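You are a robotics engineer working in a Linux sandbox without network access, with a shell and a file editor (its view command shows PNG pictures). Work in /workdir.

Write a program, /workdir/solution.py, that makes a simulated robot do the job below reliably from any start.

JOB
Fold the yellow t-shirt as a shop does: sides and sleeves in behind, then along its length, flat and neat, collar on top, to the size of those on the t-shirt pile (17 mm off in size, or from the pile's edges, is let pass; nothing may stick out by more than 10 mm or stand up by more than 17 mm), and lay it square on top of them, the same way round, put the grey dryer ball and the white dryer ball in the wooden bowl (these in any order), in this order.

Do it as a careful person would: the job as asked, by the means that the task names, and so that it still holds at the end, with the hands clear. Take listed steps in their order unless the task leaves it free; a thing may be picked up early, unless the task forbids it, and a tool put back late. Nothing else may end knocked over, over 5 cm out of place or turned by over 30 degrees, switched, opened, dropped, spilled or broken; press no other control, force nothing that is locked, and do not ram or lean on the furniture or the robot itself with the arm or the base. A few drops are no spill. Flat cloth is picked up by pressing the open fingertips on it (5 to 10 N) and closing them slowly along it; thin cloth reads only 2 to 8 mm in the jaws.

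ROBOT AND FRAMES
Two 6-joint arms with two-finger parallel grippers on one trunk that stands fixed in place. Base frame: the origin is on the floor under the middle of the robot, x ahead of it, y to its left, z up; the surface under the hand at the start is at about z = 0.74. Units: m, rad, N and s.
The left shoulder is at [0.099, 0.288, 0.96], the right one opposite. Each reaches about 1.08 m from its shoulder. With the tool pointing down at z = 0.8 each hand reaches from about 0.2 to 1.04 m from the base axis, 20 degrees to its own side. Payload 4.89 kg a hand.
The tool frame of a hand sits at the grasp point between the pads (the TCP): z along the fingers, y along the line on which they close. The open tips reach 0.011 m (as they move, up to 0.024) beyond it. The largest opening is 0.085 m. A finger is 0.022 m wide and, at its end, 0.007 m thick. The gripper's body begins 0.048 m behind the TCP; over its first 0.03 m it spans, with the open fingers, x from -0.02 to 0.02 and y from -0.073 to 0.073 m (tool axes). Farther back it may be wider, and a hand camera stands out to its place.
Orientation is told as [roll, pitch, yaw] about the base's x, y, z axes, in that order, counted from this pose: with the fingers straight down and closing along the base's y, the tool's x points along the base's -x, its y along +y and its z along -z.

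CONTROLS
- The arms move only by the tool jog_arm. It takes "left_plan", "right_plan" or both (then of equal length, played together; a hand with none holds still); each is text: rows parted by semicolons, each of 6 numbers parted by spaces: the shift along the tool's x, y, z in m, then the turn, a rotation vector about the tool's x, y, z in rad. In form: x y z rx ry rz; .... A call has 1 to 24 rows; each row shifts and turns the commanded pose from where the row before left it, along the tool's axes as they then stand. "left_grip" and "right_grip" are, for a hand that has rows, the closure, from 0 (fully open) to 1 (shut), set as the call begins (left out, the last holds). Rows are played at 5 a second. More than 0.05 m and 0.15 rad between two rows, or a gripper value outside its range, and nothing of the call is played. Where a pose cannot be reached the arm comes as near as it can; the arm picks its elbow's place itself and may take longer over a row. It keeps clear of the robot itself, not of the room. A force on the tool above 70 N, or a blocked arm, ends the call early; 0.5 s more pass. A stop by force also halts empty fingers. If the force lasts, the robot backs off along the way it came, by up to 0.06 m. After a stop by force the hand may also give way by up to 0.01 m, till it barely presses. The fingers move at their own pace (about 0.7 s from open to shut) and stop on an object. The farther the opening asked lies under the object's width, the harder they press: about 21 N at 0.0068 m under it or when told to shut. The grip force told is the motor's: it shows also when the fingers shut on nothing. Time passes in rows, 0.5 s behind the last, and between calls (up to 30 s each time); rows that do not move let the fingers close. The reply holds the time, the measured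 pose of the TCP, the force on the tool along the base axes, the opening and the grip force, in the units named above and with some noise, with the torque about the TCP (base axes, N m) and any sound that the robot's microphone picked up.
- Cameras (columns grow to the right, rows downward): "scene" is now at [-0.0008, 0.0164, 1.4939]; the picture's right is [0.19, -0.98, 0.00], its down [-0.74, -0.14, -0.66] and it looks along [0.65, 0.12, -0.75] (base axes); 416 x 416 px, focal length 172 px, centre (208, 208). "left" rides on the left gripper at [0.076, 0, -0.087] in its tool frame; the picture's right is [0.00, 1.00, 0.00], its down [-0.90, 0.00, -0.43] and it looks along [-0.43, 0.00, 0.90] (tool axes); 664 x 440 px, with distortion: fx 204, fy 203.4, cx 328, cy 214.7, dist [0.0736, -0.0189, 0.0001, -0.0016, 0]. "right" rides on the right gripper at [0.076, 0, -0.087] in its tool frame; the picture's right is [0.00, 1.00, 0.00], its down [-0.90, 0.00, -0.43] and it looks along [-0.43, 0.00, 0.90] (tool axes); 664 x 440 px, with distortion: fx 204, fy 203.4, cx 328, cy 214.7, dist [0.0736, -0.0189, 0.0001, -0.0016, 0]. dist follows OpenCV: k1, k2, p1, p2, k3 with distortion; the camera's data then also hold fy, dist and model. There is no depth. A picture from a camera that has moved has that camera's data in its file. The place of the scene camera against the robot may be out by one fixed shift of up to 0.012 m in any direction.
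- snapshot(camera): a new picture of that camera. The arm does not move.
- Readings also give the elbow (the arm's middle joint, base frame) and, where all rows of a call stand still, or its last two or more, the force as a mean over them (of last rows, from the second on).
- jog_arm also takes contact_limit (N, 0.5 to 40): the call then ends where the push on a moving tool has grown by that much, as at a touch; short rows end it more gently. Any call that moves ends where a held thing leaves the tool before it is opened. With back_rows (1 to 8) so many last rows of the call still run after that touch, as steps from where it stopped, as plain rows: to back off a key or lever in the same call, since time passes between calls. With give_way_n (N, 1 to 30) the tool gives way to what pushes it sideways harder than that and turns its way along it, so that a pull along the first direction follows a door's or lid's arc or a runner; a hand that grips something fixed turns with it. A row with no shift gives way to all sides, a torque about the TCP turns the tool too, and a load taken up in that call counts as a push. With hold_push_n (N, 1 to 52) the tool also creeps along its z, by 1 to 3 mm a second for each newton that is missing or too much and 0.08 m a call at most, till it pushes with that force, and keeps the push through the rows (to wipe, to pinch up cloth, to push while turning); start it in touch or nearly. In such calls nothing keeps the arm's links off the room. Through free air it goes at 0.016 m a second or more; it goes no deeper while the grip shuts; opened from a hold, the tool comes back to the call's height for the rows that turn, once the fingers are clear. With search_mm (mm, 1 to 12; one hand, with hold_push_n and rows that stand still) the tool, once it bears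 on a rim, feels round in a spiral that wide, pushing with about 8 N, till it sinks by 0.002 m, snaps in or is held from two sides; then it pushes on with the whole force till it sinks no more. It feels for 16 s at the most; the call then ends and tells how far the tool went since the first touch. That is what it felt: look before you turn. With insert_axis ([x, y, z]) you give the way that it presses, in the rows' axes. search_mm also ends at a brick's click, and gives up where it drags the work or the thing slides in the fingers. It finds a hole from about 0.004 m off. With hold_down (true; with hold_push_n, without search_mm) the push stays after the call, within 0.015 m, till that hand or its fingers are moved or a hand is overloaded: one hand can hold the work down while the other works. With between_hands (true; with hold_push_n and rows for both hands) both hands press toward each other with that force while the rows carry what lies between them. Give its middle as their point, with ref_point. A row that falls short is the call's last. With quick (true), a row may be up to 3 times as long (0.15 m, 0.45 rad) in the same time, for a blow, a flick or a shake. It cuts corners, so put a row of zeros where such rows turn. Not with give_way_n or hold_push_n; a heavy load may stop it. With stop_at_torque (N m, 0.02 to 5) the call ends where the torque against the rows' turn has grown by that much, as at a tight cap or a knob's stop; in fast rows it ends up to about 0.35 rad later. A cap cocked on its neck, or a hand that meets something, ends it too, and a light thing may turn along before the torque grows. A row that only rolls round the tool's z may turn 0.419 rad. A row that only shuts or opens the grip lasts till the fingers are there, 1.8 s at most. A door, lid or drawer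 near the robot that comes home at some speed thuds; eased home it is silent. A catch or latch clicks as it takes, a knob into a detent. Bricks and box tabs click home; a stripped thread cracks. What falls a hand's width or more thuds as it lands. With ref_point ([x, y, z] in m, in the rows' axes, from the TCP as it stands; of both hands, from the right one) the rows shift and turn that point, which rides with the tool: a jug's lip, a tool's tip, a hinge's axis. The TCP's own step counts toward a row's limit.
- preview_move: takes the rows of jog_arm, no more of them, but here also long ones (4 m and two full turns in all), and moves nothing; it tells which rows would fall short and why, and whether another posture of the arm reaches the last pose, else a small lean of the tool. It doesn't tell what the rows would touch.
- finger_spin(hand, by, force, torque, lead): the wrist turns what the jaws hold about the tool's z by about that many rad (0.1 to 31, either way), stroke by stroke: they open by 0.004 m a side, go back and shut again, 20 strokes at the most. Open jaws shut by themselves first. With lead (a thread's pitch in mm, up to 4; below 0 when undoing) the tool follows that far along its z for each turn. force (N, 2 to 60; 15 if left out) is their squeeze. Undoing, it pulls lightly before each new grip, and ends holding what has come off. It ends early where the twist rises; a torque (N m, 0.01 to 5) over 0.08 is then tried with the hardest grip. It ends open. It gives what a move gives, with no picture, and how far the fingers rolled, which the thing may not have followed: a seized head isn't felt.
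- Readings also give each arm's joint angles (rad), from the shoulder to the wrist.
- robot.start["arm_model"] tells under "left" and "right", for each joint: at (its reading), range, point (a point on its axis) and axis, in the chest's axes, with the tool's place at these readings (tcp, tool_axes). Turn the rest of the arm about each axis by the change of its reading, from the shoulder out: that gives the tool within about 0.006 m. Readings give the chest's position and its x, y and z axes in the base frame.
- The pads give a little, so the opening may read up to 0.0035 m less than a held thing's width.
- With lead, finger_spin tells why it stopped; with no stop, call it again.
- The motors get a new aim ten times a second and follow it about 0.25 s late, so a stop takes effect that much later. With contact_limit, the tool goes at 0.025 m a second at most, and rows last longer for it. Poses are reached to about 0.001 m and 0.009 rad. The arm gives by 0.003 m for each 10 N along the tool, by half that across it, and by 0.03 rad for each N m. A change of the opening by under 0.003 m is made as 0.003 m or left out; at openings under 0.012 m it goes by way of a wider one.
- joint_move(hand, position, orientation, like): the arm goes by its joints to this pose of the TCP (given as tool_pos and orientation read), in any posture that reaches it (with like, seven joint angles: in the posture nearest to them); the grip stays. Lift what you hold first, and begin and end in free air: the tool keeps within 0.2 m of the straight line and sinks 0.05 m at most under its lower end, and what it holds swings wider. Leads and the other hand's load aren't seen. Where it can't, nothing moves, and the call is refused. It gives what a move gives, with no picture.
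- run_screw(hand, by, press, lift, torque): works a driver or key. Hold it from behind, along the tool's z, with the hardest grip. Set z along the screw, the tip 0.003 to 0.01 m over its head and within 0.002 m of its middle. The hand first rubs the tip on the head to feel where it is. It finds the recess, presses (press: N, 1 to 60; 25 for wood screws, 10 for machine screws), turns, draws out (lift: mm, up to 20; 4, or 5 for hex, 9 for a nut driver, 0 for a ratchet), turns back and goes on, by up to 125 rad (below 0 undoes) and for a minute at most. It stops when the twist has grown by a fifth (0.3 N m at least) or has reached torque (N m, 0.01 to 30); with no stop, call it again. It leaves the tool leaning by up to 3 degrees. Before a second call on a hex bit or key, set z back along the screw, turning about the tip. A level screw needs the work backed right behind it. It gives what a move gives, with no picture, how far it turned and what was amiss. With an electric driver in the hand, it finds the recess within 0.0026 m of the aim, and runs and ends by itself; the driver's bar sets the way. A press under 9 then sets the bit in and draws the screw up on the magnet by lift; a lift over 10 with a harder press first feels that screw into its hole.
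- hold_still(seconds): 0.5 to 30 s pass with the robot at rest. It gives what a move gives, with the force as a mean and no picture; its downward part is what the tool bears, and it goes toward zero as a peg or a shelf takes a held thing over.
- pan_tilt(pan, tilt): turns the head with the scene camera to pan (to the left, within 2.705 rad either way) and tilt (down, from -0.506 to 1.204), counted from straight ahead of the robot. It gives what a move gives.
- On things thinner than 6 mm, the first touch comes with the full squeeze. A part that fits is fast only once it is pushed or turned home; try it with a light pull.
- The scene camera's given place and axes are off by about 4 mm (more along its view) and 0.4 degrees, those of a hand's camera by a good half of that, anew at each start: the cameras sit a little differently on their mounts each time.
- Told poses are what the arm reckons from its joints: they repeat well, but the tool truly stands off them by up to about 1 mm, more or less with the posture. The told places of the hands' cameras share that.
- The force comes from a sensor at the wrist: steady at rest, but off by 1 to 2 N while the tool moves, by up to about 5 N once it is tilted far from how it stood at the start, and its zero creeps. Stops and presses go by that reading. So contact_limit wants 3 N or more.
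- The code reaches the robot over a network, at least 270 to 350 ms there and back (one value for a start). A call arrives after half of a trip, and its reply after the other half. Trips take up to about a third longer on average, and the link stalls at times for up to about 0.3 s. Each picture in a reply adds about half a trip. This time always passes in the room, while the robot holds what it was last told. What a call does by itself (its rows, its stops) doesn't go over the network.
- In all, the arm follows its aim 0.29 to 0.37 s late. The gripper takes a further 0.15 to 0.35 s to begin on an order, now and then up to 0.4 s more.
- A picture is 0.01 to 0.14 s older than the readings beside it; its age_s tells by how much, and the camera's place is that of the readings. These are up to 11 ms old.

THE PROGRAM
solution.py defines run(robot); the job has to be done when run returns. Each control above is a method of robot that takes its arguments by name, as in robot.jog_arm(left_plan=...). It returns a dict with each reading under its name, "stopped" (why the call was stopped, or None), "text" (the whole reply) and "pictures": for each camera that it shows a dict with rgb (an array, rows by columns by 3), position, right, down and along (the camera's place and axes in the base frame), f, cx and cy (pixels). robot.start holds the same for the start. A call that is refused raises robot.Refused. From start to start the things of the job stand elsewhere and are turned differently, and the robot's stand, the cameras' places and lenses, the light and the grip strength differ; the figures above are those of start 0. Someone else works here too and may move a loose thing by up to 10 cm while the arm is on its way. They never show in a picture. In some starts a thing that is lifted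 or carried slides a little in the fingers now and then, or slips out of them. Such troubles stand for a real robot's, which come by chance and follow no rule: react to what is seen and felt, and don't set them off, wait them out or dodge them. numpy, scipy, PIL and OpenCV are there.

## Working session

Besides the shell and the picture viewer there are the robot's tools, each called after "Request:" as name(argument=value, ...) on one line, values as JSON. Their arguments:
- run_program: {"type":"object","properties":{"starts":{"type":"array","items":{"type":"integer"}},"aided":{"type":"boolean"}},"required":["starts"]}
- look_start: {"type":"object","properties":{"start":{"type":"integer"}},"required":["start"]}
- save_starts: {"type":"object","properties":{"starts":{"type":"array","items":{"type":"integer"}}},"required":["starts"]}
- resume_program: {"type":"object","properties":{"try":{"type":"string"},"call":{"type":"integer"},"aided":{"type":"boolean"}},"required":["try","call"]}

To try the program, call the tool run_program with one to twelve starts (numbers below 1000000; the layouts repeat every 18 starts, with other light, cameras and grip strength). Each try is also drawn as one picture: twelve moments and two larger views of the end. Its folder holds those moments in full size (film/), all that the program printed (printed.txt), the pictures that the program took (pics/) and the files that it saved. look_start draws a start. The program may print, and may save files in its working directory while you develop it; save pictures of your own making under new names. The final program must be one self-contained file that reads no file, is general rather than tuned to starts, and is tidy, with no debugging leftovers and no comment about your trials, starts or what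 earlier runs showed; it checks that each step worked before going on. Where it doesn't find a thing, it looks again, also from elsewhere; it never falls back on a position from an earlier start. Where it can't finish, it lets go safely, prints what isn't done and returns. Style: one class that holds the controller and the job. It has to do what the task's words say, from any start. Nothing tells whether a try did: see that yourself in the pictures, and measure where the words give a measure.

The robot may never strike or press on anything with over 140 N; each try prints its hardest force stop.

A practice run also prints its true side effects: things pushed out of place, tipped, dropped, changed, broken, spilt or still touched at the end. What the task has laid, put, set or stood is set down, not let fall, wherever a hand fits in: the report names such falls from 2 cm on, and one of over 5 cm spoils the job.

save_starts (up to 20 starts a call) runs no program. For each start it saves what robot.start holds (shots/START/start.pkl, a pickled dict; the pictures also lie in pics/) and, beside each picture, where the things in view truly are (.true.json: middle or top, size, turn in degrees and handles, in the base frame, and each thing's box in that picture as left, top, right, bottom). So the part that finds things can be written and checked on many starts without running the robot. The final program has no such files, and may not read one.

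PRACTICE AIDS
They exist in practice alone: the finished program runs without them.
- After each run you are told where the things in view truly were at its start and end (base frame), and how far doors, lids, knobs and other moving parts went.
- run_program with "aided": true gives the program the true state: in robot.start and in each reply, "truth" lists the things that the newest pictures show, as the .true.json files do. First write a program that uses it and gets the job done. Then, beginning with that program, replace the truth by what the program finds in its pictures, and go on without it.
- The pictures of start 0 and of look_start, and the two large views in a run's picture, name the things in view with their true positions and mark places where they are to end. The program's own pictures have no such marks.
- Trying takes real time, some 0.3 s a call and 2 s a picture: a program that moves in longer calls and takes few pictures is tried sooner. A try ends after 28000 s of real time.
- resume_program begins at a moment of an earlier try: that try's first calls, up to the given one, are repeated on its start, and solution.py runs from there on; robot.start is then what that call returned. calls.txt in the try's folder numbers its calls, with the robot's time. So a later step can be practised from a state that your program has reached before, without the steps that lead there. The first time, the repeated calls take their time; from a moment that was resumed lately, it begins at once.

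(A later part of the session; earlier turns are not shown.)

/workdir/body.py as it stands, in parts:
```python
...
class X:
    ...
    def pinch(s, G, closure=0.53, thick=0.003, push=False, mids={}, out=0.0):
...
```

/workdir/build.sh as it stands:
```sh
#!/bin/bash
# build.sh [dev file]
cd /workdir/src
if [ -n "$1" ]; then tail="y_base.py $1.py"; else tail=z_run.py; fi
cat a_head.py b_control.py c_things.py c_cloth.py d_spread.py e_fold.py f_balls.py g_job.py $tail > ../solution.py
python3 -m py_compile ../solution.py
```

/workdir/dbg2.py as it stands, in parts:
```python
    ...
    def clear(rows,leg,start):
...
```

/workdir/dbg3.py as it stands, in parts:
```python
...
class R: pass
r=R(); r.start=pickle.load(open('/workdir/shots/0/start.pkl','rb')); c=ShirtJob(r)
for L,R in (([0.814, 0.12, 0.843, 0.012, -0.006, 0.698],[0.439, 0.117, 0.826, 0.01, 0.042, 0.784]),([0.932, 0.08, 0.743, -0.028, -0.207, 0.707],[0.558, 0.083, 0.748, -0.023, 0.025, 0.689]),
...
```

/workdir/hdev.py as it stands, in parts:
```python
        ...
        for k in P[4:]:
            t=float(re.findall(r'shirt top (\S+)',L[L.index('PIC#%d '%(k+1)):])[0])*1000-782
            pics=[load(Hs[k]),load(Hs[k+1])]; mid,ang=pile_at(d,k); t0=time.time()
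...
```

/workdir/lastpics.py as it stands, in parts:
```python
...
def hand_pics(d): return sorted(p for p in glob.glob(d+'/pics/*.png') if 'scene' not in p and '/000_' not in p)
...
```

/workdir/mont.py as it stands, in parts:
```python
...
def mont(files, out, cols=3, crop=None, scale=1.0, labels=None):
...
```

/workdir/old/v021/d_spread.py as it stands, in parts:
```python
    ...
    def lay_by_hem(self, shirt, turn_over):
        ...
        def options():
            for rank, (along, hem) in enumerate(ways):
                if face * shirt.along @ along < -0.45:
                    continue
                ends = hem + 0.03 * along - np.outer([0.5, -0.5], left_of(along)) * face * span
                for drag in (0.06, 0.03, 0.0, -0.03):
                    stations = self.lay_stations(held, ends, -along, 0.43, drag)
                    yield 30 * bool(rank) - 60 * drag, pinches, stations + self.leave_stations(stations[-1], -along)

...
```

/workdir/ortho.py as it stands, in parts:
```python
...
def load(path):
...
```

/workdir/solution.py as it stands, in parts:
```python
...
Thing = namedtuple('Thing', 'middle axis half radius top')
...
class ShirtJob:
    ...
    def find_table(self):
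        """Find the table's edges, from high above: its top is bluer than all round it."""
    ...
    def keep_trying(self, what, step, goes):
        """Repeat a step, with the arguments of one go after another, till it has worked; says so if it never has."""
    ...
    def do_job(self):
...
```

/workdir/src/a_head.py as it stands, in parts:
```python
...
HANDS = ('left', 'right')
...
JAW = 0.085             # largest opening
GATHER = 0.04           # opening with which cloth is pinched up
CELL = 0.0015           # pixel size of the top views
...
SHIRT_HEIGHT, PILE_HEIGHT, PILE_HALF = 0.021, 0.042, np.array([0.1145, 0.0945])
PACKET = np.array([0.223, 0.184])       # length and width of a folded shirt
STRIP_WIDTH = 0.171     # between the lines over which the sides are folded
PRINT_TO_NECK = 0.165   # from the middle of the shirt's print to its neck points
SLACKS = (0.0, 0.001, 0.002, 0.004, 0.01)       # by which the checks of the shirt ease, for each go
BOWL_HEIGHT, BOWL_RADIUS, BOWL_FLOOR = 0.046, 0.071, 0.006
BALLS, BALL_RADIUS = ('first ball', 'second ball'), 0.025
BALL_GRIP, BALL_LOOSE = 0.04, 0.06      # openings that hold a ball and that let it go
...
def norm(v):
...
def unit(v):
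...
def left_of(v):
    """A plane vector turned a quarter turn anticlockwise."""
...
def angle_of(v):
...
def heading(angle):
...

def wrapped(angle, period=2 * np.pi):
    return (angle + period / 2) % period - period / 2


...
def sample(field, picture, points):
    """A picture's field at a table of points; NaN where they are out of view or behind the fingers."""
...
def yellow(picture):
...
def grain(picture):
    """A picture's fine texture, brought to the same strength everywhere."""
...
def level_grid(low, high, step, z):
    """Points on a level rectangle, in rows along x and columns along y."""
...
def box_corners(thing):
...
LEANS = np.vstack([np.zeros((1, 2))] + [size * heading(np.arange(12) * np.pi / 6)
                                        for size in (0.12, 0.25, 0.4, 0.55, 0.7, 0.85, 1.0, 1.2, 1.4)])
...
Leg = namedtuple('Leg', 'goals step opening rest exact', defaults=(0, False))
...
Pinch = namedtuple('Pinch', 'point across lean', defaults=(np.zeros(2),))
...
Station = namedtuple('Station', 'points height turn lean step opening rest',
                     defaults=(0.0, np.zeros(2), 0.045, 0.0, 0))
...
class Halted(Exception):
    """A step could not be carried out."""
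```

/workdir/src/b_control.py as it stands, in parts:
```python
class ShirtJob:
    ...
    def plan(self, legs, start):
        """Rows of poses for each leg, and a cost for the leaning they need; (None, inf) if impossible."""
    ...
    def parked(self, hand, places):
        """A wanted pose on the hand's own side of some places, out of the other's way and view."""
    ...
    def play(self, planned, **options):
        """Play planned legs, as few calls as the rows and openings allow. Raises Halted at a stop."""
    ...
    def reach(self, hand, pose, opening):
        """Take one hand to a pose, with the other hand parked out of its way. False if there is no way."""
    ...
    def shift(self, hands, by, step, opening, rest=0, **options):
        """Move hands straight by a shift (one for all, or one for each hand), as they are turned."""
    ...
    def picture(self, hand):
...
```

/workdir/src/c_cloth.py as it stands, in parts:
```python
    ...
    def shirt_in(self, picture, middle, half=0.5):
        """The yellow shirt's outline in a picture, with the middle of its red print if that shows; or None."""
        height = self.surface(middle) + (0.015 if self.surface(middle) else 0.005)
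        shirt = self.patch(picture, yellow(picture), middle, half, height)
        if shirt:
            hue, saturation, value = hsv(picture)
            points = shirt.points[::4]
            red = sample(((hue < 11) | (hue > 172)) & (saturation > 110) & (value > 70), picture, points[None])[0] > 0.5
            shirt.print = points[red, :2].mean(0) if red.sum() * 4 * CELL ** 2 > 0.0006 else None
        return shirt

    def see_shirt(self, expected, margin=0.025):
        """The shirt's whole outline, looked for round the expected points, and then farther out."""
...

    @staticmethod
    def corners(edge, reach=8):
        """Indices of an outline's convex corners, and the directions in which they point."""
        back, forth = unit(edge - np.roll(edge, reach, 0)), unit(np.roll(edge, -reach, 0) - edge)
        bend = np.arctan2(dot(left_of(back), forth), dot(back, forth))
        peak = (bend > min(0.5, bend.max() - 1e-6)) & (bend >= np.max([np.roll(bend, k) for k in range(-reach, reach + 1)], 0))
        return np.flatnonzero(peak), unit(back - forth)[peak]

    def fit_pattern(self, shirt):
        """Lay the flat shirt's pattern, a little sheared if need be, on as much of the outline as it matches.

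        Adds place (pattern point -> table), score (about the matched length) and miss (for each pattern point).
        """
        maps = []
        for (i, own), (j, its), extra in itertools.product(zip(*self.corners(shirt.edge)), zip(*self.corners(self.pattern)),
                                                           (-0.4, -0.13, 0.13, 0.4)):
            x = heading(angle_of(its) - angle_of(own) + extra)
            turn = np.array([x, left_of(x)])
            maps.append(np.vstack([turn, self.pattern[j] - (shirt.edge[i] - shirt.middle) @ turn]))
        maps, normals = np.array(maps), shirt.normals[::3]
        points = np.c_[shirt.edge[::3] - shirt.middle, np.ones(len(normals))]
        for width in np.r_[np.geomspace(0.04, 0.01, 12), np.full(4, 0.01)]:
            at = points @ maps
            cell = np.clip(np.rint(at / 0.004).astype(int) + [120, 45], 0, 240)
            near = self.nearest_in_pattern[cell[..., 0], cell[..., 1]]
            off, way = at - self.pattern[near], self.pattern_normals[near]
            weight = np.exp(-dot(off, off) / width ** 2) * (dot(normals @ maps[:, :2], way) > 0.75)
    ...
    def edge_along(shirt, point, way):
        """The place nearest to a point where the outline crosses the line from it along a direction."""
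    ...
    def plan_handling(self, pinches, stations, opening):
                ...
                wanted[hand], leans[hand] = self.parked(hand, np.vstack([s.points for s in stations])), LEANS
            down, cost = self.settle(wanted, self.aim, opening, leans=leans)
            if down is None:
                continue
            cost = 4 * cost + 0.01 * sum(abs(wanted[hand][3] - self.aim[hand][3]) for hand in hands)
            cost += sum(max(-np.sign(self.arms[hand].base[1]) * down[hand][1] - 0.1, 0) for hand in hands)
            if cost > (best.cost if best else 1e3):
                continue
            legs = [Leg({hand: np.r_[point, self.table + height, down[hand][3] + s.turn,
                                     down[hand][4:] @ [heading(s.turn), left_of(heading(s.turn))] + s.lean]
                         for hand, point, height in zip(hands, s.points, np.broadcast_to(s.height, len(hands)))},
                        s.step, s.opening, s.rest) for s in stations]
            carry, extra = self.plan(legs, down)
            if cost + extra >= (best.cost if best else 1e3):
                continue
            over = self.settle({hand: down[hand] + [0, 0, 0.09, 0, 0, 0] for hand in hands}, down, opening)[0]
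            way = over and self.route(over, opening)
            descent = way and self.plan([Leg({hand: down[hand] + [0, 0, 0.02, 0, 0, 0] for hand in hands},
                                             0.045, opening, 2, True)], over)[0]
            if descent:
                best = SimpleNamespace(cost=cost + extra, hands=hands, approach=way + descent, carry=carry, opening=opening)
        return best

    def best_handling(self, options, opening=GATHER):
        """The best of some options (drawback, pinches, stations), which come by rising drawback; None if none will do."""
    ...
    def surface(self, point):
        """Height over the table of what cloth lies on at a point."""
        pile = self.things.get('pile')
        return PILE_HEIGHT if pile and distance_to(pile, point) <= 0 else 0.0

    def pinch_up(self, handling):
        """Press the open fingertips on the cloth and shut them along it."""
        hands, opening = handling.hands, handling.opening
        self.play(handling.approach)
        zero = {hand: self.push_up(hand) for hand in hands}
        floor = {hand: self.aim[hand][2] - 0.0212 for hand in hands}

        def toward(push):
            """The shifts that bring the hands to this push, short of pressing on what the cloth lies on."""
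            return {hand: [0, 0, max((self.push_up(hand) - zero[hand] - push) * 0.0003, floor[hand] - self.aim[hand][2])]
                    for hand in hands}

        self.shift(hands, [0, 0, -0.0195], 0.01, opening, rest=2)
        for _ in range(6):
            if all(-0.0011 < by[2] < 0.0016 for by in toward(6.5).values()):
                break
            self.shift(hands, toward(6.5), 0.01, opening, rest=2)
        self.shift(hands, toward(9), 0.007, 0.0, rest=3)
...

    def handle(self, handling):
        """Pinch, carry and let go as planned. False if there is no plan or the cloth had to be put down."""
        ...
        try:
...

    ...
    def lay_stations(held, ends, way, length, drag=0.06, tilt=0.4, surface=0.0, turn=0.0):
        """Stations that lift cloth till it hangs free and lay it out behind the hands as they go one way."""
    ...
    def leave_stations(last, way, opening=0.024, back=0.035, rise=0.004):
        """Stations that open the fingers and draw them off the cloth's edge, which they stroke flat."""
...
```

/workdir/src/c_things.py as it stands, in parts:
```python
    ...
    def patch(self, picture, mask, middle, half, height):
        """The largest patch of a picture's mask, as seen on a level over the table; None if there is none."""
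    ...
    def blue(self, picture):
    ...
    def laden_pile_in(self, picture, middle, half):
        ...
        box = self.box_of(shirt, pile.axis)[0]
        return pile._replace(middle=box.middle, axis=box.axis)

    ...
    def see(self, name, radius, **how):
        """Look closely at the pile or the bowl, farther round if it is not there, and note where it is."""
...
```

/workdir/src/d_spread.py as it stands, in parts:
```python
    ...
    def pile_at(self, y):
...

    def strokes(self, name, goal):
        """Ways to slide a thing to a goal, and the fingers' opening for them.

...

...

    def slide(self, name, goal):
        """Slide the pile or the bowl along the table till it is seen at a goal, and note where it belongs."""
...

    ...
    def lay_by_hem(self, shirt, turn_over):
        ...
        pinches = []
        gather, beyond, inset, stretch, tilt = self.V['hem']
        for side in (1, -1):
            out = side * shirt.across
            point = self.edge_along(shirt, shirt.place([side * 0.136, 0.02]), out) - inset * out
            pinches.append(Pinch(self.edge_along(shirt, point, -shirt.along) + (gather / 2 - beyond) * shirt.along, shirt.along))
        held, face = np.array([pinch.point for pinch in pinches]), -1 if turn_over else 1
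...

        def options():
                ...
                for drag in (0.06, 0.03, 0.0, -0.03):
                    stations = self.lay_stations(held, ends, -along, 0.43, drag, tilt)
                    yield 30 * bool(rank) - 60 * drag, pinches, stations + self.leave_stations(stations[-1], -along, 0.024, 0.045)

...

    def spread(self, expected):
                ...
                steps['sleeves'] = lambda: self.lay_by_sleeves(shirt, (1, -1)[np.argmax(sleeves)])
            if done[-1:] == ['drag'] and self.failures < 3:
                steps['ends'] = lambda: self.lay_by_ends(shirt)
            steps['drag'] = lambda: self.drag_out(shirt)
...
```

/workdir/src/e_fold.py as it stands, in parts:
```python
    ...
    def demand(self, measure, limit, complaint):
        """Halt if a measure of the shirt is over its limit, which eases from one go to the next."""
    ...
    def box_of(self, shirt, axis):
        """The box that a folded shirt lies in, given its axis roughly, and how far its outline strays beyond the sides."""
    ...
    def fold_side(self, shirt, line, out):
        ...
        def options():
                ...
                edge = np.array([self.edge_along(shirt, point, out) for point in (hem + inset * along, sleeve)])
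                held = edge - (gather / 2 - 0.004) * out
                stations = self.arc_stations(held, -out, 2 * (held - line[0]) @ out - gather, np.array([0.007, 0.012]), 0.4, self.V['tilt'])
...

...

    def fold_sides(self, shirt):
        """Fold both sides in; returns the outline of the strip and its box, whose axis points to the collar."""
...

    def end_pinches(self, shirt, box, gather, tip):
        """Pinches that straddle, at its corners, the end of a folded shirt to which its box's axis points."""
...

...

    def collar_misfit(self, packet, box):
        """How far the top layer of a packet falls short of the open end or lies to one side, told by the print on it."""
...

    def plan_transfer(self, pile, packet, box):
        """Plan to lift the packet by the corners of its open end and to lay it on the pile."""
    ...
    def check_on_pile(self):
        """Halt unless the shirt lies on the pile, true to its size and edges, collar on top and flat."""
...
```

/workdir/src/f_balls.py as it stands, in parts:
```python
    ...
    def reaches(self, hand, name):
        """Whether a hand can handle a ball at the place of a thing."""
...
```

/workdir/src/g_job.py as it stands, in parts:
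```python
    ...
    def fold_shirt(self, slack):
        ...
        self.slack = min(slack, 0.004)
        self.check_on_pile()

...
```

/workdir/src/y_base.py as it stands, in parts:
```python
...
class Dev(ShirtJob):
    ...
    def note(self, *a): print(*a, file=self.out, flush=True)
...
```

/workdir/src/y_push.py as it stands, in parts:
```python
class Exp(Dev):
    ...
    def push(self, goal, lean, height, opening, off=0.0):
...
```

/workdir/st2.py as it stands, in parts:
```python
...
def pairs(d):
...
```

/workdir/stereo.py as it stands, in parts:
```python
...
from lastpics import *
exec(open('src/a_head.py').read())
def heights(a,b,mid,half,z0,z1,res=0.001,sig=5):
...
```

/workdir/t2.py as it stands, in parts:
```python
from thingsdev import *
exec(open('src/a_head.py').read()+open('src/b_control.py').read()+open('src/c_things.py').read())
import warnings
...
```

```bash
cd /workdir; python3 - <<'E'
import re
def sub(path, old, new, count=1):
    s=open(path).read(); assert s.count(old)>=1,(path,old[:60]); open(path,'w').write(s.replace(old,new) if count==0 else s.replace(old,new,count))
def between(path, a, b, new):
    s=open(path).read(); i=s.index(a); j=s.index(b,i) if b else len(s); open(path,'w').write(s[:i]+new+s[j:])

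# ---- strokes
between('src/d_spread.py','    def strokes(self','    def slide(self','''    def follow(self, strokes, opening, hands=HANDS[::-1]):
        """Take a hand along the first of some strokes that it can follow, till it meets a firm push.

        A stroke has five points: over its start, its start, its end, backed off, and clear. Each is given as place,
        height, line between the fingers, lean and length of a row. Returns the place where the stroke ended, or None.
        """
        for stroke, hand, flip in itertools.product(strokes, hands, (0, 1)):
            first = angle_of(stroke[0][2])
            turn = wrapped(first + (flip - 0.5) * np.pi)
            legs = [Leg({hand: np.r_[place, self.table + height, turn + wrapped(angle_of(line) - first), lean]}, step, opening, 0, True)
                    for place, height, line, lean, step in stroke]
            start = {other: self.parked(other, [point[0] for point in stroke]) for other in HANDS} | legs[0].goals
            planned = self.plan(legs[1:], start)[0]
            if planned and self.reach(hand, start[hand], opening):
                self.play(planned[:1])
                with contextlib.suppress(Halted):
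                    self.play(planned[1:2], contact_limit=12)
                end = self.aim[hand][:2]
                for before, leg in zip(legs[2:], legs[3:]):
                    self.shift([hand], (leg.goals[hand] - before.goals[hand])[:3], leg.step, opening)
                return end
        return None

    def stroke(self, name, goal):
        """Push the pile sideways at its lowest shirt, or draw the empty bowl with the fingers spread in it, toward a goal."""
        thing = self.things.pop(name)
        if name == 'pile':
            side = np.sign(left_of(thing.axis) @ (goal.middle - thing.middle))
            line = [(thing, 0.03, 0.1, 0.1), (thing, 0.03, 0.0012, 0.03), (goal, 0.0, 0.0012, 0.015),
                    (goal, 0.03, 0.003, 0.03), (goal, 0.04, 0.13, 0.04)]
            strokes = [[(at.middle - side * left_of(at.axis) * (at.half[1] + gap), height, at.axis, -lean * side * left_of(at.axis), step)
                        for at, gap, height, step in line] for lean in (0.3, 0.15)]
        else:
            way, outward = unit(goal.middle - thing.middle), unit(goal.middle - self.arms['left'].base[:2])
            line = [(thing.middle, 0.12, 0.1), (thing.middle, 0.016, 0.03), (goal.middle + 0.016 * way, 0.016, 0.015),
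                    (goal.middle, 0.016, 0.02), (goal.middle, 0.12, 0.04)]
            strokes = [[(place, height, way, -lean * outward, step) for place, height, step in line] for lean in (0, 0.2)]
        try:
            end = self.follow(strokes, JAW) if name == 'pile' else self.follow(strokes, BALL_LOOSE, HANDS)
            if end is None:
                raise Halted('the %s is out of reach' % name)
            thing = goal._replace(middle=goal.middle + end - strokes[0][2][0])
        finally:
            self.things[name] = thing

''')
sub('src/d_spread.py',"        gather, beyond, inset, stretch, tilt = self.V['hem']\n","        gather, inset, stretch = 0.028, 0.015, 0.012\n")
sub('src/d_spread.py',"(gather / 2 - beyond)","(gather / 2 - 0.004)")
sub('src/d_spread.py',"0.43, drag, tilt)","0.43, drag)")
sub('src/d_spread.py',"""            if done[-1:] == ['drag'] and self.failures < 3:
""","""            if done[-1:] == ['drag'] and self.failures < 3 and (np.ptp(shirt.edge[:, 1]) > 0.39 or done[-3:] == ['drag'] * 3):
""")

sub('src/c_things.py',"""        return pile._replace(middle=box.middle, axis=box.axis)""","""        return pile if norm(box.middle - pile.middle) < 0.02 else pile._replace(middle=box.middle, axis=box.axis)""")

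# ---- handling
sub('src/c_cloth.py',"(0.015 if self.surface(middle) else 0.005)","(0.009 if self.surface(middle) else 0.005)")
sub('src/c_cloth.py','''        """Height over the table of what cloth lies on at a point."""
        pile = self.things.get('pile')
        return PILE_HEIGHT if pile''','''        """Height over the table of what cloth lies on at a point; a little more on the pile, to spare its top shirt."""
        pile = self.things.get('pile')
        return PILE_HEIGHT + 0.006 if pile''')
between('src/c_cloth.py',"            legs = [Leg({hand: np.r_[point, self.table + height, down","            if cost + extra >=","""            holding = {hand: down[hand] for hand in hands}
            carry, extra = self.plan(self.carry_legs(holding, stations), down)
""")
sub('src/c_cloth.py',"""                best = SimpleNamespace(cost=cost + extra, hands=hands, approach=way + descent, carry=carry, opening=opening)
        return best
""","""                best = SimpleNamespace(cost=cost + extra, holding=holding, opening=opening, approach=way + descent,
                                       stations=stations, carry=carry)
        return best

    def carry_legs(self, holding, stations):
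        \"\"\"The legs through stations of hands that have pinched cloth in these poses.\"\"\"
        return [Leg({hand: np.r_[point, self.table + height, pose[3] + s.turn, turned(pose[4:], s.turn) + s.lean]
                     for (hand, pose), point, height in zip(holding.items(), s.points, np.broadcast_to(s.height, len(holding)))},
                    s.step, s.opening, s.rest) for s in stations]
""")
sub('src/c_cloth.py',"hands, opening = handling.hands, handling.opening","hands, opening = list(handling.holding), handling.opening")
between('src/c_cloth.py',"    def handle(self","    @staticmethod\n    def lay_stations",'''    def handle(self, handling, revise=None):
        """Pinch, carry and let go as planned. False if there is no plan or the cloth had to be put down.

        revise may change the stations that lie beyond the highest one, once the hands are there.
        """
        if handling is None:
            return False
        try:
            self.pinch_up(handling)
            rest = handling.carry
            if revise:
                done = 1 + np.argmax([np.max(station.height) for station in handling.stations])
                self.play(rest[:done])
                rest = self.plan(self.carry_legs(handling.holding, revise(handling.stations[done:])), self.aim)[0] or rest[done:]
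            self.play(rest)
            self.failures = 0
            return True
        except Halted as reason:
            self.failures += 1
            print('Handling the shirt was broken off:', reason)
            self.put_down()
            return False

    def persist(self, shirt, plan, revise=None):
        """Handle the shirt as planned from its outline, and anew after a failure that has left it as it lay."""
        for _ in range(3):
            handling = plan(shirt)
            if handling is None:
                return False
            if self.handle(handling, revise):
                return True
            before, shirt = shirt, self.see_shirt(shirt.edge[::6])
            if cKDTree(before.edge).query(shirt.edge)[0].max() > 0.03:
                break
        raise Halted('the shirt slipped from the fingers')

    def put_down(self):
        """Lower whatever the hands hold to what lies below, let go and lift the hands clear."""
        holding = [hand for hand in HANDS if self.opening[hand] == 0]
        low = [hand for hand in HANDS if hand in holding or self.aim[hand][2] < self.table + 0.1]
        for hands, height, opening in ((holding, 0.03, 0.0), (holding, 0.03, GATHER), (low, 0.14, GATHER)):
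            goals = {hand: self.aim[hand].copy() for hand in hands}
            for goal in goals.values():
                level = self.table + self.surface(goal[:2]) + height
                goal[2] = level if hands is low else min(level, goal[2] + 0.003)
            with contextlib.suppress(Halted):
                self.play(goals and self.plan([Leg(goals, 0.045, opening, 2)], self.aim)[0] or [])

''')
sub('src/a_head.py','''def wrapped(''','''def axes_of(axis):
    """A plane direction and the one to its left, as the rows of a matrix."""
    return np.array([axis, left_of(axis)])


def turned(v, angle):
    return v @ axes_of(heading(angle))


def wrapped(''')
import glob
for p in glob.glob('src/[a-g]_*.py'):
    s=open(p).read(); t=re.sub(r'np\.array\(\[([\w.]+), left_of\(\1\)\]\)',r'axes_of(\1)',s); t=re.sub(r'@ \[([\w.]+), left_of\(\1\)\]',r'@ axes_of(\1)',t)
    t=t.replace("    return axes_of(axis)\n\n\ndef turned","    return np.array([axis, left_of(axis)])\n\n\ndef turned"); open(p,'w').write(t)

# ---- folding
between('src/e_fold.py',"    @staticmethod\n    def arc_stations","    def fold_sides",'''    @staticmethod
    def arc_stations(held, way, spans, landing, bulge):
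        """Stations that take pinched cloth over one way, each pinch by its span, in a gable that bulges toward an arc."""
        return [Station(held + np.outer(share * spans, way),
                        landing + spans * ((1 - bulge) * min(share, 1 - share) + bulge * np.sqrt(share * (1 - share))), step=0.035)
                for share in (0.1, 0.3, 0.5, 0.7, 0.9, 1.0)]

    def plan_side_fold(self, shirt, line, out):
        """Plan to fold a side in over a line from hem to collar, by its sleeve and as near to its hem as a hand reaches."""
        along, gather = unit(line[1] - line[0]), 0.03 + 0.008 * min(self.failures, 2)
        hem, sleeve = self.edge_along(shirt, line[0] + 0.04 * out, -along), line[0] + 0.325 * along + 0.1 * out

        def options():
            for rank, inset in enumerate((0.02, 0.045, 0.07, 0.095)):
                edge = np.array([self.edge_along(shirt, point, out) for point in (hem + inset * along, sleeve)])
                held = edge - (gather / 2 - 0.004) * out
                stations = self.arc_stations(held, -out, 2 * (held - line[0]) @ out - gather, np.array([0.007, 0.012]), 0.4)
                yield 1.5 * rank, [Pinch(point, out) for point in held], stations + self.leave_stations(stations[-1], -out, 0.024, 0.045)

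        return self.best_handling(options(), gather)

    def fold_side(self, shirt, line, out):
        if not self.persist(shirt, lambda seen: self.plan_side_fold(seen, line, out)):
            raise Halted('a side of the shirt is out of reach')

''')
between('src/e_fold.py',"    def end_pinches","    def collar_misfit",'''    def end_pinches(self, shirt, box, gather, tip, farthest=np.inf):
        """Pinches that straddle, at its corners, the end of a folded shirt to which its box's axis points.

        Where not all layers reach that end, the pinches may be drawn in a little toward those that end farthest from the middle.
        """
        pinches = []
        for out in np.outer([1, -1], left_of(box.axis)):
            side = self.edge_along(shirt, box.middle + (box.half[0] - 0.06) * box.axis + box.half[1] * out, out)
            end = self.edge_along(shirt, side - 0.02 * out, box.axis)
            inset = gather / 2 - 0.004 + np.clip((end - box.middle) @ box.axis - farthest, 0, 0.015)
            self.note('end at %.4f inset %.4f' % ((end - box.middle) @ box.axis + box.half[0], inset))
            pinches.append(Pinch(end - inset * box.axis, box.axis, 0.1 * out + tip * box.axis))
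        return pinches

    def plan_cross_fold(self, strip, box, pull):
        """Plan to draw the strip nearer by its shoulders and to fold these over onto the hem."""
        gather, way = 0.045, -box.axis
        pinches = self.end_pinches(strip, box, gather, 0.04)
        held = np.array([pinch.point for pinch in pinches])
        stations = [Station(held - share * pull * way, height, step=0.03) for share, height in ((0.2, 0.035), (1.0, 0.04))]
        stations += self.arc_stations(held - pull * way, way, 2 * (box.middle - held) @ way - gather + self.V['over2'], 0.015, self.V['bulge2'])
        return self.best_handling([(0, pinches, stations + self.leave_stations(stations[-1], way, 0.024, 0.06))], gather)

    def onto_hem(self, stations, hem, way):
        """Stations moved aside and turned as far as the strip's hem is seen to have swung from where it should lie."""
        for hand in HANDS:
            end = self.shirt_in(self.picture(hand), hem - 0.02 * way, 0.14)
            if end and end.whole:
                with contextlib.suppress(Halted):
                    box = self.box_of(end, way)[0]
                    place, turn = box.middle + (hem - box.middle) @ box.axis * box.axis, wrapped(angle_of(box.axis) - angle_of(way))
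                    self.note('HEM', hand, 'aside %.4f turn %.3f along %.4f' % ((place - hem) @ left_of(way), turn, (box.middle - hem) @ way + box.half[0]))
                    return [station._replace(points=place + turned(station.points - hem, turn), turn=turn) for station in stations]
        return stations

    def fold_across(self, strip, box):
        """Fold the strip in half; returns the outline of the packet and its box, whose axis points to the collar."""
        way, pull = -box.axis, np.clip(box.middle[0] + box.half[0] - 0.82, 0.02, 0.18)
        hem = box.middle + (box.half[0] - pull - 0.03) * way
        if not self.persist(strip, lambda seen: self.plan_cross_fold(seen, box, pull), lambda rest: self.onto_hem(rest, hem, way)):
            raise Halted('the shoulders of the shirt are out of reach')
        packet = self.see_shirt(box_corners(box._replace(middle=hem - PACKET[0] / 2 * way, half=PACKET / 2)), 0.045)
        box, stray = self.box_of(packet, way)
        self.demand(max(stray, abs(2 * box.half[0] - PACKET[0]) - 0.01, self.collar_misfit(packet, box) - 0.012), 0.012,
                    'the shirt is not folded across neatly')
        return packet, box

''')
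between('src/e_fold.py',"    def plan_transfer",None,'''    def plan_transfer(self, packet, box):
        """Plan to lift the packet by the corners of its open end, hem and shoulders together, and to lay it on the pile."""
        pile, gather = self.things['pile'], 0.055
        hem = np.inf if packet.print is None or not self.V['inward'] else PRINT_TO_HEM - 2 * box.half[0] - (packet.print - box.middle) @ box.axis
        pinches = self.end_pinches(packet, box, gather, 0.08, hem)
        held = np.array([pinch.point for pinch in pinches])
        own = (held - box.middle) @ axes_of(box.axis).T * [1, 1.04] - [0.019, 0]
        stations = self.lay_stations(held, pile.middle + own @ axes_of(pile.axis), pile.axis, 0.2, self.V['drag'], -0.3, PILE_HEIGHT)
        stations[:2] = Station(held - 0.02 * box.axis, 0.05), Station(held - 0.12 * box.axis, 0.2)
        stations[2] = stations[2]._replace(points=(stations[1].points + stations[3].points) / 2)
        stations[5] = stations[5]._replace(height=PILE_HEIGHT + 0.012)
        stations = [station._replace(step=step) for station, step in zip(stations, (0.03, 0.04, 0.04, 0.04, 0.03, 0.02))]
        return self.best_handling([(0, pinches, stations + self.leave_stations(stations[-1], pile.axis, 0.04, 0.07))], gather)

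    def lay_on_pile(self, packet, box):
        """Lay the packet on the pile. A pile that only one hand can reach is slid nearer first."""
        self.see('pile', 0.17)
        if not self.persist(packet, lambda seen: self.plan_transfer(seen, box)):
            self.slide('pile', self.pile_at(box.middle[1] - 2 * PILE_HALF[1] - 0.045))
            if not self.persist(packet, lambda seen: self.plan_transfer(seen, box)):
                raise Halted('the pile is out of reach')

    def nudge(self, shirt):
        """Push in the side or the folded end of the shirt where it lies most off the pile. False if there is no need or no way."""
        pile, parts = self.things['pile'], []
        for own_out, own_place in (((0, 1), (-0.06, 0)), ((0, -1), (-0.06, 0)), ((0, 1), (0.05, 0)), ((0, -1), (0.05, 0)), ((-1, 0), (0, 0))):
            out, place = np.array([own_out, own_place]) @ axes_of(pile.axis) + [[0, 0], pile.middle]
            outward, beside = axes_of(out) @ (shirt.edge - place).T
            outward = outward[np.abs(beside) < 0.05]
            parts.append(((outward.max() + outward.min()) / 2, np.ptp(outward) / 2, out, place))
        off, half, out, place = max(parts, key=lambda part: part[0])
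        self.note('NUDGE off %.4f half %.4f' % (off, half), out.round(1), ((place - pile.middle) @ pile.axis).round(2))
        low = self.V['low']
        line = [(0.04, 0.09, 0.1), (0.04, low, 0.03), (0.012, low, 0.015), (0.04, low + 0.002, 0.02), (0.045, 0.09, 0.04)]
        strokes = [[(place + (half + gap + off * (gap > 0.02)) * out, PILE_HEIGHT + height, left_of(out), lean * out, step)
                    for gap, height, step in line] for lean in (0.0, 0.15)]
        return off > self.V['off'] and self.follow(strokes, JAW) is not None

    def square_up(self):
        """Nudge the shirt till it lies square on the pile; returns its outline."""
        for nudges_left in (3, 2, 1, 0):
            shirt = self.see_shirt(box_corners(self.things['pile']), 0.05)
            if not nudges_left or not self.nudge(shirt):
                return shirt

    def pat(self, box):
        """Press down the corners of the folded end, where the shirt is thickest."""
        for place in box_corners(box._replace(half=box.half - [0.025, 0.02]))[2:]:
            line = [(0.09, 0.1), (0.04, 0.03), (0.001, 0.01), (0.04, 0.02), (0.09, 0.04)]
            self.follow([[(place, PILE_HEIGHT + height, box.axis, lean, step) for height, step in line] for lean in LEANS[:25:4]], 0.0)

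    def height_over_pile(self, shirt, box):
        """How far the shirt on the pile rises at most, by matching its grain with that in a picture from a little aside."""
        hand = shirt.picture['hand']
        aside = (self.aim[hand] + np.r_[step * self.frame[hand][1][:, 1], 0, 0, 0] for step in (0.09, -0.09))
        if not any(self.reach(hand, pose, JAW) for pose in aside):
            raise Halted('no camera can be brought over the pile')
        pictures = shirt.picture, self.picture(hand)
        grains = [grain(picture) * cv2.erode(np.uint8(yellow(picture)), np.ones((7, 7), np.uint8)) for picture in pictures]
        grid = level_grid(0.004 - box.half, box.half - 0.004, CELL, 0)[..., :2] @ axes_of(box.axis) + box.middle
        match = []
        for millimetres in range(64):
            points = np.dstack([grid, np.full(grid.shape[:2], self.table + PILE_HEIGHT + millimetres / 1000)])
            first, second = (np.nan_to_num(sample(field, picture, points)) for field, picture in zip(grains, pictures))
            match.append(cv2.GaussianBlur(first * second, (0, 0), 0.007 / CELL))
        best = np.argmax(match, 0)
        return cv2.medianBlur(np.uint8(best * (np.max(match, 0) > 0.2) * (best < 61)), 7).max() / 1000

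    def finish_on_pile(self):
        """Square and pat the shirt. Halts unless it is then true to the pile's size and edges, collar on top and flat."""
        pile = self.things['pile']
        for patted in (False, True):
            shirt = self.square_up()
            box, stray = self.box_of(shirt, pile.axis)
            height = self.height_over_pile(shirt, box)
            self.note('HEIGHT', height)
            if patted or height < self.V['pat']:
                break
            self.pat(box)
        seen = (shirt.edge - pile.middle) @ axes_of(pile.axis).T
        beyond = np.array([seen.max(0), -seen.min(0)]) - PACKET / 2
        if self.patch(shirt.picture, self.blue(shirt.picture), pile.middle, 0.3, PILE_HEIGHT):
            raise Halted('the shirt does not cover the pile')
        self.demand(np.abs([*beyond, beyond.sum(0)]).max(), 0.013, 'the shirt is not true to the pile')
        self.demand(max(stray, self.collar_misfit(shirt, box)), 0.007, 'something sticks out of the folded shirt')
        self.demand(height, SHIRT_HEIGHT + 0.02, 'the folded shirt is not flat')
''')
sub('src/g_job.py','self.check_on_pile()','self.finish_on_pile()')
sub('src/a_head.py',"""PRINT_TO_NECK = 0.165   # from the middle of the shirt's print to its neck points
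""","""PRINT_TO_NECK = 0.165   # from the middle of the shirt's print to its neck points
PRINT_TO_HEM = 0.278    # and to its hem, less what a fold takes up
""")
E
grep -n "axes_of" src/*.py | cut -c1-170; cat stereo.py | head -40; cat st2.py | head -30
```

```text
src/a_head.py:66:def axes_of(axis):
src/a_head.py:72:    return v @ axes_of(heading(angle))
src/a_head.py:160:    offset = (points - thing.middle) @ axes_of(thing.axis).T
src/a_head.py:165:    return thing.middle + ([[1, 1], [1, -1], [-1, -1], [-1, 1]] * thing.half) @ axes_of(thing.axis)
src/c_cloth.py:42:            turn = axes_of(x)
src/c_things.py:80:        u, v = axes_of(axis) @ (top.edge - top.middle).T
src/c_things.py:84:        axes = axes_of(axis)
src/e_fold.py:25:        axes = axes_of(axis)
src/e_fold.py:128:        along, across = axes_of(box.axis) @ (packet.print - box.middle)
src/e_fold.py:140:        own = (held - box.middle) @ axes_of(box.axis).T * [1, 1.04] - [0.019, 0]
src/e_fold.py:141:        stations = self.lay_stations(held, pile.middle + own @ axes_of(pile.axis), pile.axis, 0.2, self.V['drag'], -0.3, PILE_HEIGHT)
src/e_fold.py:160:            out, place = np.array([own_out, own_place]) @ axes_of(pile.axis) + [[0, 0], pile.middle]
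src/e_fold.py:161:            outward, beside = axes_of(out) @ (shirt.edge - place).T
src/e_fold.py:193:        grid = level_grid(0.004 - box.half, box.half - 0.004, CELL, 0)[..., :2] @ axes_of(box.axis) + box.middle
src/e_fold.py:213:        seen = (shirt.edge - pile.middle) @ axes_of(pile.axis).T
import sys,re,json
from lastpics import *
exec(open('src/a_head.py').read())
def heights(a,b,mid,half,z0,z1,res=0.001,sig=5):
    s=np.arange(-half,half,res); X,Y=np.meshgrid(mid[0]-s,mid[1]-s,indexing='ij')
    def hp(p):
        g=p['rgb'].astype(np.float32).mean(2); g=np.log(g+5); return cv2.GaussianBlur(g,(0,0),0.7)-cv2.GaussianBlur(g,(0,0),2.5)
    A,B=hp(a),hp(b); Z=np.arange(z0,z1,0.001); C=[]; G=lambda x:cv2.GaussianBlur(x,(0,0),sig)
    for z in Z:
        P=np.dstack([X,Y,np.full_like(X,z)]); v=[]
        for p,im in ((a,A),(b,B)):
            uv=project(p,P).astype(np.float32); v.append(cv2.remap(im,uv[...,0],uv[...,1],cv2.INTER_CUBIC))
        C.append(G(v[0]*v[1])/np.sqrt(G(v[0]**2)*G(v[1]**2)+1e-12))
    C=np.array(C); H=Z[C.argmax(0)]; H=cv2.medianBlur(H.astype(np.float32),5)
    uv=project(a,np.dstack([X,Y,H])).astype(np.float32); rgb=cv2.remap(a['rgb'],uv[...,0],uv[...,1],cv2.INTER_LINEAR)
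    return H,C.max(0),rgb,X,Y
def pile_of(d):
    m=re.findall(r'folded blue t-shirt \[([^\]]*)\] (\S+)',open(d+'/log.txt').read())[-1]
    return np.array(eval(m[0]))[:2],np.radians(float(m[1])+90)
def show(d,k,onpile,res=0.001,half=0.15):
    Hs=hand_pics(d); a,b=load(Hs[k]),load(Hs[k+1]); base=0.782 if onpile else 0.74
    v,u=np.nonzero(yellow(a['rgb'])); P=on_plane(a,np.c_[u,v][::7],base+0.01); mid=(P.max(0)+P.min(0))/2
    if onpile: mid,ang=pile_of(d)
    H,c,rgb,X,Y=heights(a,b,mid,half,base-0.005,base+0.06,res,0.005/res)
    flat=cv2.remap(a['rgb'],*project(a,np.dstack([X,Y,np.full_like(X,base+0.014)])).astype(np.float32).transpose(2,0,1),cv2.INTER_LINEAR)
    col=cv2.applyColorMap(np.uint8(np.clip((H-base)/0.04,0,1)*255),cv2.COLORMAP_JET)[...,::-1].copy(); col[(yellow(flat)==0)|(c<0.25)]=0
    if onpile:
        u=heading(ang); box=np.array([mid+i*u*0.1145+j*left_of(u)*0.0945 for i,j in ((1,1),(1,-1),(-1,-1),(-1,1))])
        for im in (col,flat): cv2.polylines(im,[np.int32((mid+half-box)[:,::-1]/res)],True,(255,255,255) if im is col else (0,0,0),1)
    return flat,col
if __name__=='__main__':
    run=sys.argv[1]; ims=[];L=[]
    for s in eval(sys.argv[2]):
        for k,onp in eval(sys.argv[3]):
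            ims+=list(show(f'runs/{run}_start{s}',k,onp,float(sys.argv[4]))); L+=['%d %d'%(s,k),'0..40mm']
    mont(ims,'v/a.png',cols=int(sys.argv[5]),labels=L)
import sys
from stereo import *
# st2.py RUN starts stages res cols : stage = index of PAIR in log
def pairs(d):
    L=open(d+'/log.txt').read().split('\n'); out=[]
    for i,l in enumerate(L):
        if l=='PAIR': out.append(int(re.findall(r'PIC#(\d+)',L[i+1])[0])-1)
    return out
def pile_at(d,k):
    t=open(d+'/log.txt').read(); t=t[:t.index('PIC#%d '%(k+1))]
    m=re.findall(r'folded blue t-shirt \[([^\]]*)\] (\S+)',t)[-1]
    return np.array(eval(m[0]))[:2],np.radians(float(m[1])+90)
import stereo
if __name__=='__main__':
    run=sys.argv[1]; ims=[];L=[]
    for s in eval(sys.argv[2]):
        d=f'runs/{run}_start{s}'; P=pairs(d)
        for st in eval(sys.argv[3]):
            k=P[st]; stereo.pile_of=lambda d:pile_at(d,k)
            ims+=list(show(d,k,st>=4,float(sys.argv[4]),0.24 if st<3 else 0.15)); L+=['%d stage %d'%(s,st),'0..40mm']
    mont(ims,'v/a.png',cols=int(sys.argv[5]),labels=L)
```

```bash
cd /workdir; export OMP_NUM_THREADS=1 OPENBLAS_NUM_THREADS=1; cat > src/y_exp.py <<'E'

SLACKS = (0.0,)
class Exp(Dev):
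    cap = 470
    def demand(self, measure, limit, complaint):
        self.note('CHECK %.4f / %.4f %s' % (measure, limit, complaint if measure > limit else 'ok'))
        if measure > limit + 0.025: raise Halted(complaint)
    def best_handling(self, *a):
        h = super().best_handling(*a); self.note('plan', h and (list(h.holding), round(h.cost, 2))); return h
    def see_shirt(self, *a): self.last_shirt = super().see_shirt(*a); self.note('SEEN'); return self.last_shirt
    def height_over_pile(self, *a): r = super().height_over_pile(*a); self.note('PAIRED'); return r
    def nudge(self, shirt):
        pile = self.things['pile']; seen = (shirt.edge - pile.middle) @ axes_of(pile.axis).T; beyond = np.array([seen.max(0), -seen.min(0)]) - PACKET / 2
        self.note('beyond far,left / near,right', np.round(beyond, 4).tolist(), 'size', beyond.sum(0).round(4))
        return super().nudge(shirt)
    def job(self, start):
        self.V = VARIANTS.get(start, VARIANTS[STARTS[start % 12]]); self.note(self.V)
        if not self.V['redo']: return self.do_job()
        self.find_table()
        if self.keep_trying('first', self.fold_shirt, [[0.0]]): self.note('FORCED REDO')
        self.keep_trying('second', self.fold_shirt, [[0.0]])
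STARTS = [5, 7, 13, 25, 17, 35, 9, 1, 3, 4, 2, 10]
VARIANTS = {s: dict(over2=0.008, bulge2=(0.7, 0.6)[i % 2], inward=(i // 2 + 1) % 3 > 0, drag=0.04, low=(-0.004, 0.001)[i // 2 % 2], off=0.003, pat=0.031, redo=i >= 4) for i, s in enumerate(STARTS)}
E
./build.sh y_exp; cat > hdev2.py <<'E'
from st2 import *
import pickle
exec(open('solution.py').read())
class R: start=pickle.load(open('shots/0/start.pkl','rb'))
class J(ShirtJob):
    def note(s,*a): pass
    def reach(s,*a): return True
    def picture(s,h): return s.next
def prs(d):
    L=open(d+'/log.txt').read().split('\n'); out=[]; last=None
    for l in L:
        m=re.findall(r'PIC#(\d+)',l)
        if m: last=int(m[0])
        if l=='PAIRED': out.append(last-1)
    return out
rows=[]
for run,starts in (('021',[0,18,12,26,15,11,16,8,30]),('022',[8,26,12,30,15,33,16,2,14]),('023',[7,13,17,9,1,3,4,6,10,18])):
    for s in starts:
        d=f'runs/{run}_start{s}'; P=prs(d) if run=='023' else pairs(d)[4:]; Hs=hand_pics(d); L=open(d+'/log.txt').read()
        for k in P:
            t=float(re.findall(r'shirt top (\S+)',L[L.index('PIC#%d '%(k+1)):])[0])*1000-782
            j=J(R); a,b=load(Hs[k]),load(Hs[k+1]); a['hand']='left'; j.next=b; mid,ang=pile_at(d,k)
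            j.things['pile']=Thing(mid,heading(ang),PILE_HALF,0,0.782); sh=j.shirt_in(a,mid)
            try: box=j.box_of(sh,heading(ang))[0]
            except Halted: continue
            h=j.height_over_pile(sh,box)*1000; rows.append((t,h)); print((run,s,round(t),round(h)),end=' ')
R=np.array(rows); ok=R[:,0]<45; print(); print((R[ok,1]-R[ok,0]).mean(),(R[ok,1]-R[ok,0]).std())
E
python3 hdev2.py
```

```text
('021', 0, 32, 31) ('021', 18, 38, 34) ('021', 12, 44, 42) ('021', 26, 57, 55) ('021', 15, 46, 37) ('021', 11, 40, 41) ('021', 16, 48, 50) ('021', 8, 50, 46) ('021', 30, 45, 40) ('022', 8, 37, 37) ('022', 8, 37, 35) ('022', 8, 37, 38) ('022', 26, 40, 38) ('022', 26, 40, 39) ('022', 26, 38, 37) ('022', 12, 39, 36) ('022', 12, 39, 37) ('022', 12, 38, 39) ('022', 30, 33, 31) ('022', 30, 56, 52) ('022', 30, 58, 53) ('022', 15, 35, 32) ('022', 15, 35, 31) ('022', 15, 38, 33) ('022', 33, 36, 35) ('022', 33, 36, 35) ('022', 33, 51, 45) ('022', 16, 36, 36) ('022', 16, 39, 39) ('022', 16, 48, 48) ('022', 2, 39, 36) ('022', 2, 39, 38) ('022', 2, 41, 38) ('022', 14, 35, 29) ('022', 14, 35, 31) ('023', 7, 35, 34) ('023', 7, 36, 35) ('023', 13, 35, 41) ('023', 13, 33, 36) ('023', 17, 49, 40) ('023', 17, 48, 38) ('023', 9, 33, 27) ('023', 9, 31, 24) ('023', 1, 36, 38) ('023', 1, 36, 37) ('023', 3, 38, 29) ('023', 3, 38, 30) ('023', 4, 36, 35) ('023', 4, 33, 33) ('023', 6, 32, 32) ('023', 6, 31, 50) ('023', 10, 31, 26) ('023', 10, 28, 23) ('023', 18, 33, 33) ('023', 18, 32, 33) 
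-1.3409090909090908 4.236975667845798
```

```bash
cd /workdir; export OMP_NUM_THREADS=1 OPENBLAS_NUM_THREADS=1; cat > hdev3.py <<'E'
exec(open('hdev2.py').read().split('rows=[]')[0])
def vol(j,a,b,box,sig=0.007):
    grains=[grain(p)*cv2.erode(np.uint8(yellow(p)),np.ones((7,7),np.uint8)) for p in (a,b)]
    grid=level_grid(0.004-box.half,box.half-0.004,CELL,0)[...,:2]@axes_of(box.axis)+box.middle; M=[]
    for mm in range(64):
        P=np.dstack([grid,np.full(grid.shape[:2],0.782+mm/1000)]); f,s=(np.nan_to_num(sample(g,p,P)) for g,p in zip(grains,(a,b))); M.append(cv2.GaussianBlur(f*s,(0,0),sig/CELL))
    return np.array(M)
ims=[];Ls=[]
for run,s,i in (('023',6,1),('023',13,0),('023',3,0),('023',17,0),('023',9,0),('021',15,0)):
    d=f'runs/{run}_start{s}'; k=(prs(d) if run=='023' else pairs(d)[4:])[i]; Hs=hand_pics(d)
    j=J(R); a,b=load(Hs[k]),load(Hs[k+1]); mid,ang=pile_at(d,k); j.things['pile']=Thing(mid,heading(ang),PILE_HALF,0,0.782); box=j.box_of(j.shirt_in(a,mid),heading(ang))[0]
    M=vol(j,a,b,box); H=M.argmax(0); C=M.max(0)
    for im in (cv2.applyColorMap(np.uint8(H*4),cv2.COLORMAP_JET)[...,::-1]*(C>0.2)[...,None],cv2.applyColorMap(np.uint8(np.clip(C,0,1)*255),cv2.COLORMAP_JET)[...,::-1]):
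        ims.append(cv2.resize(np.uint8(im[::-1,::-1]),None,fx=2,fy=2)); Ls.append('%s %d'%(run,s))
mont(ims,'v/a.png',cols=6,labels=Ls)
E
python3 hdev3.py
```

```text
(no output)
```

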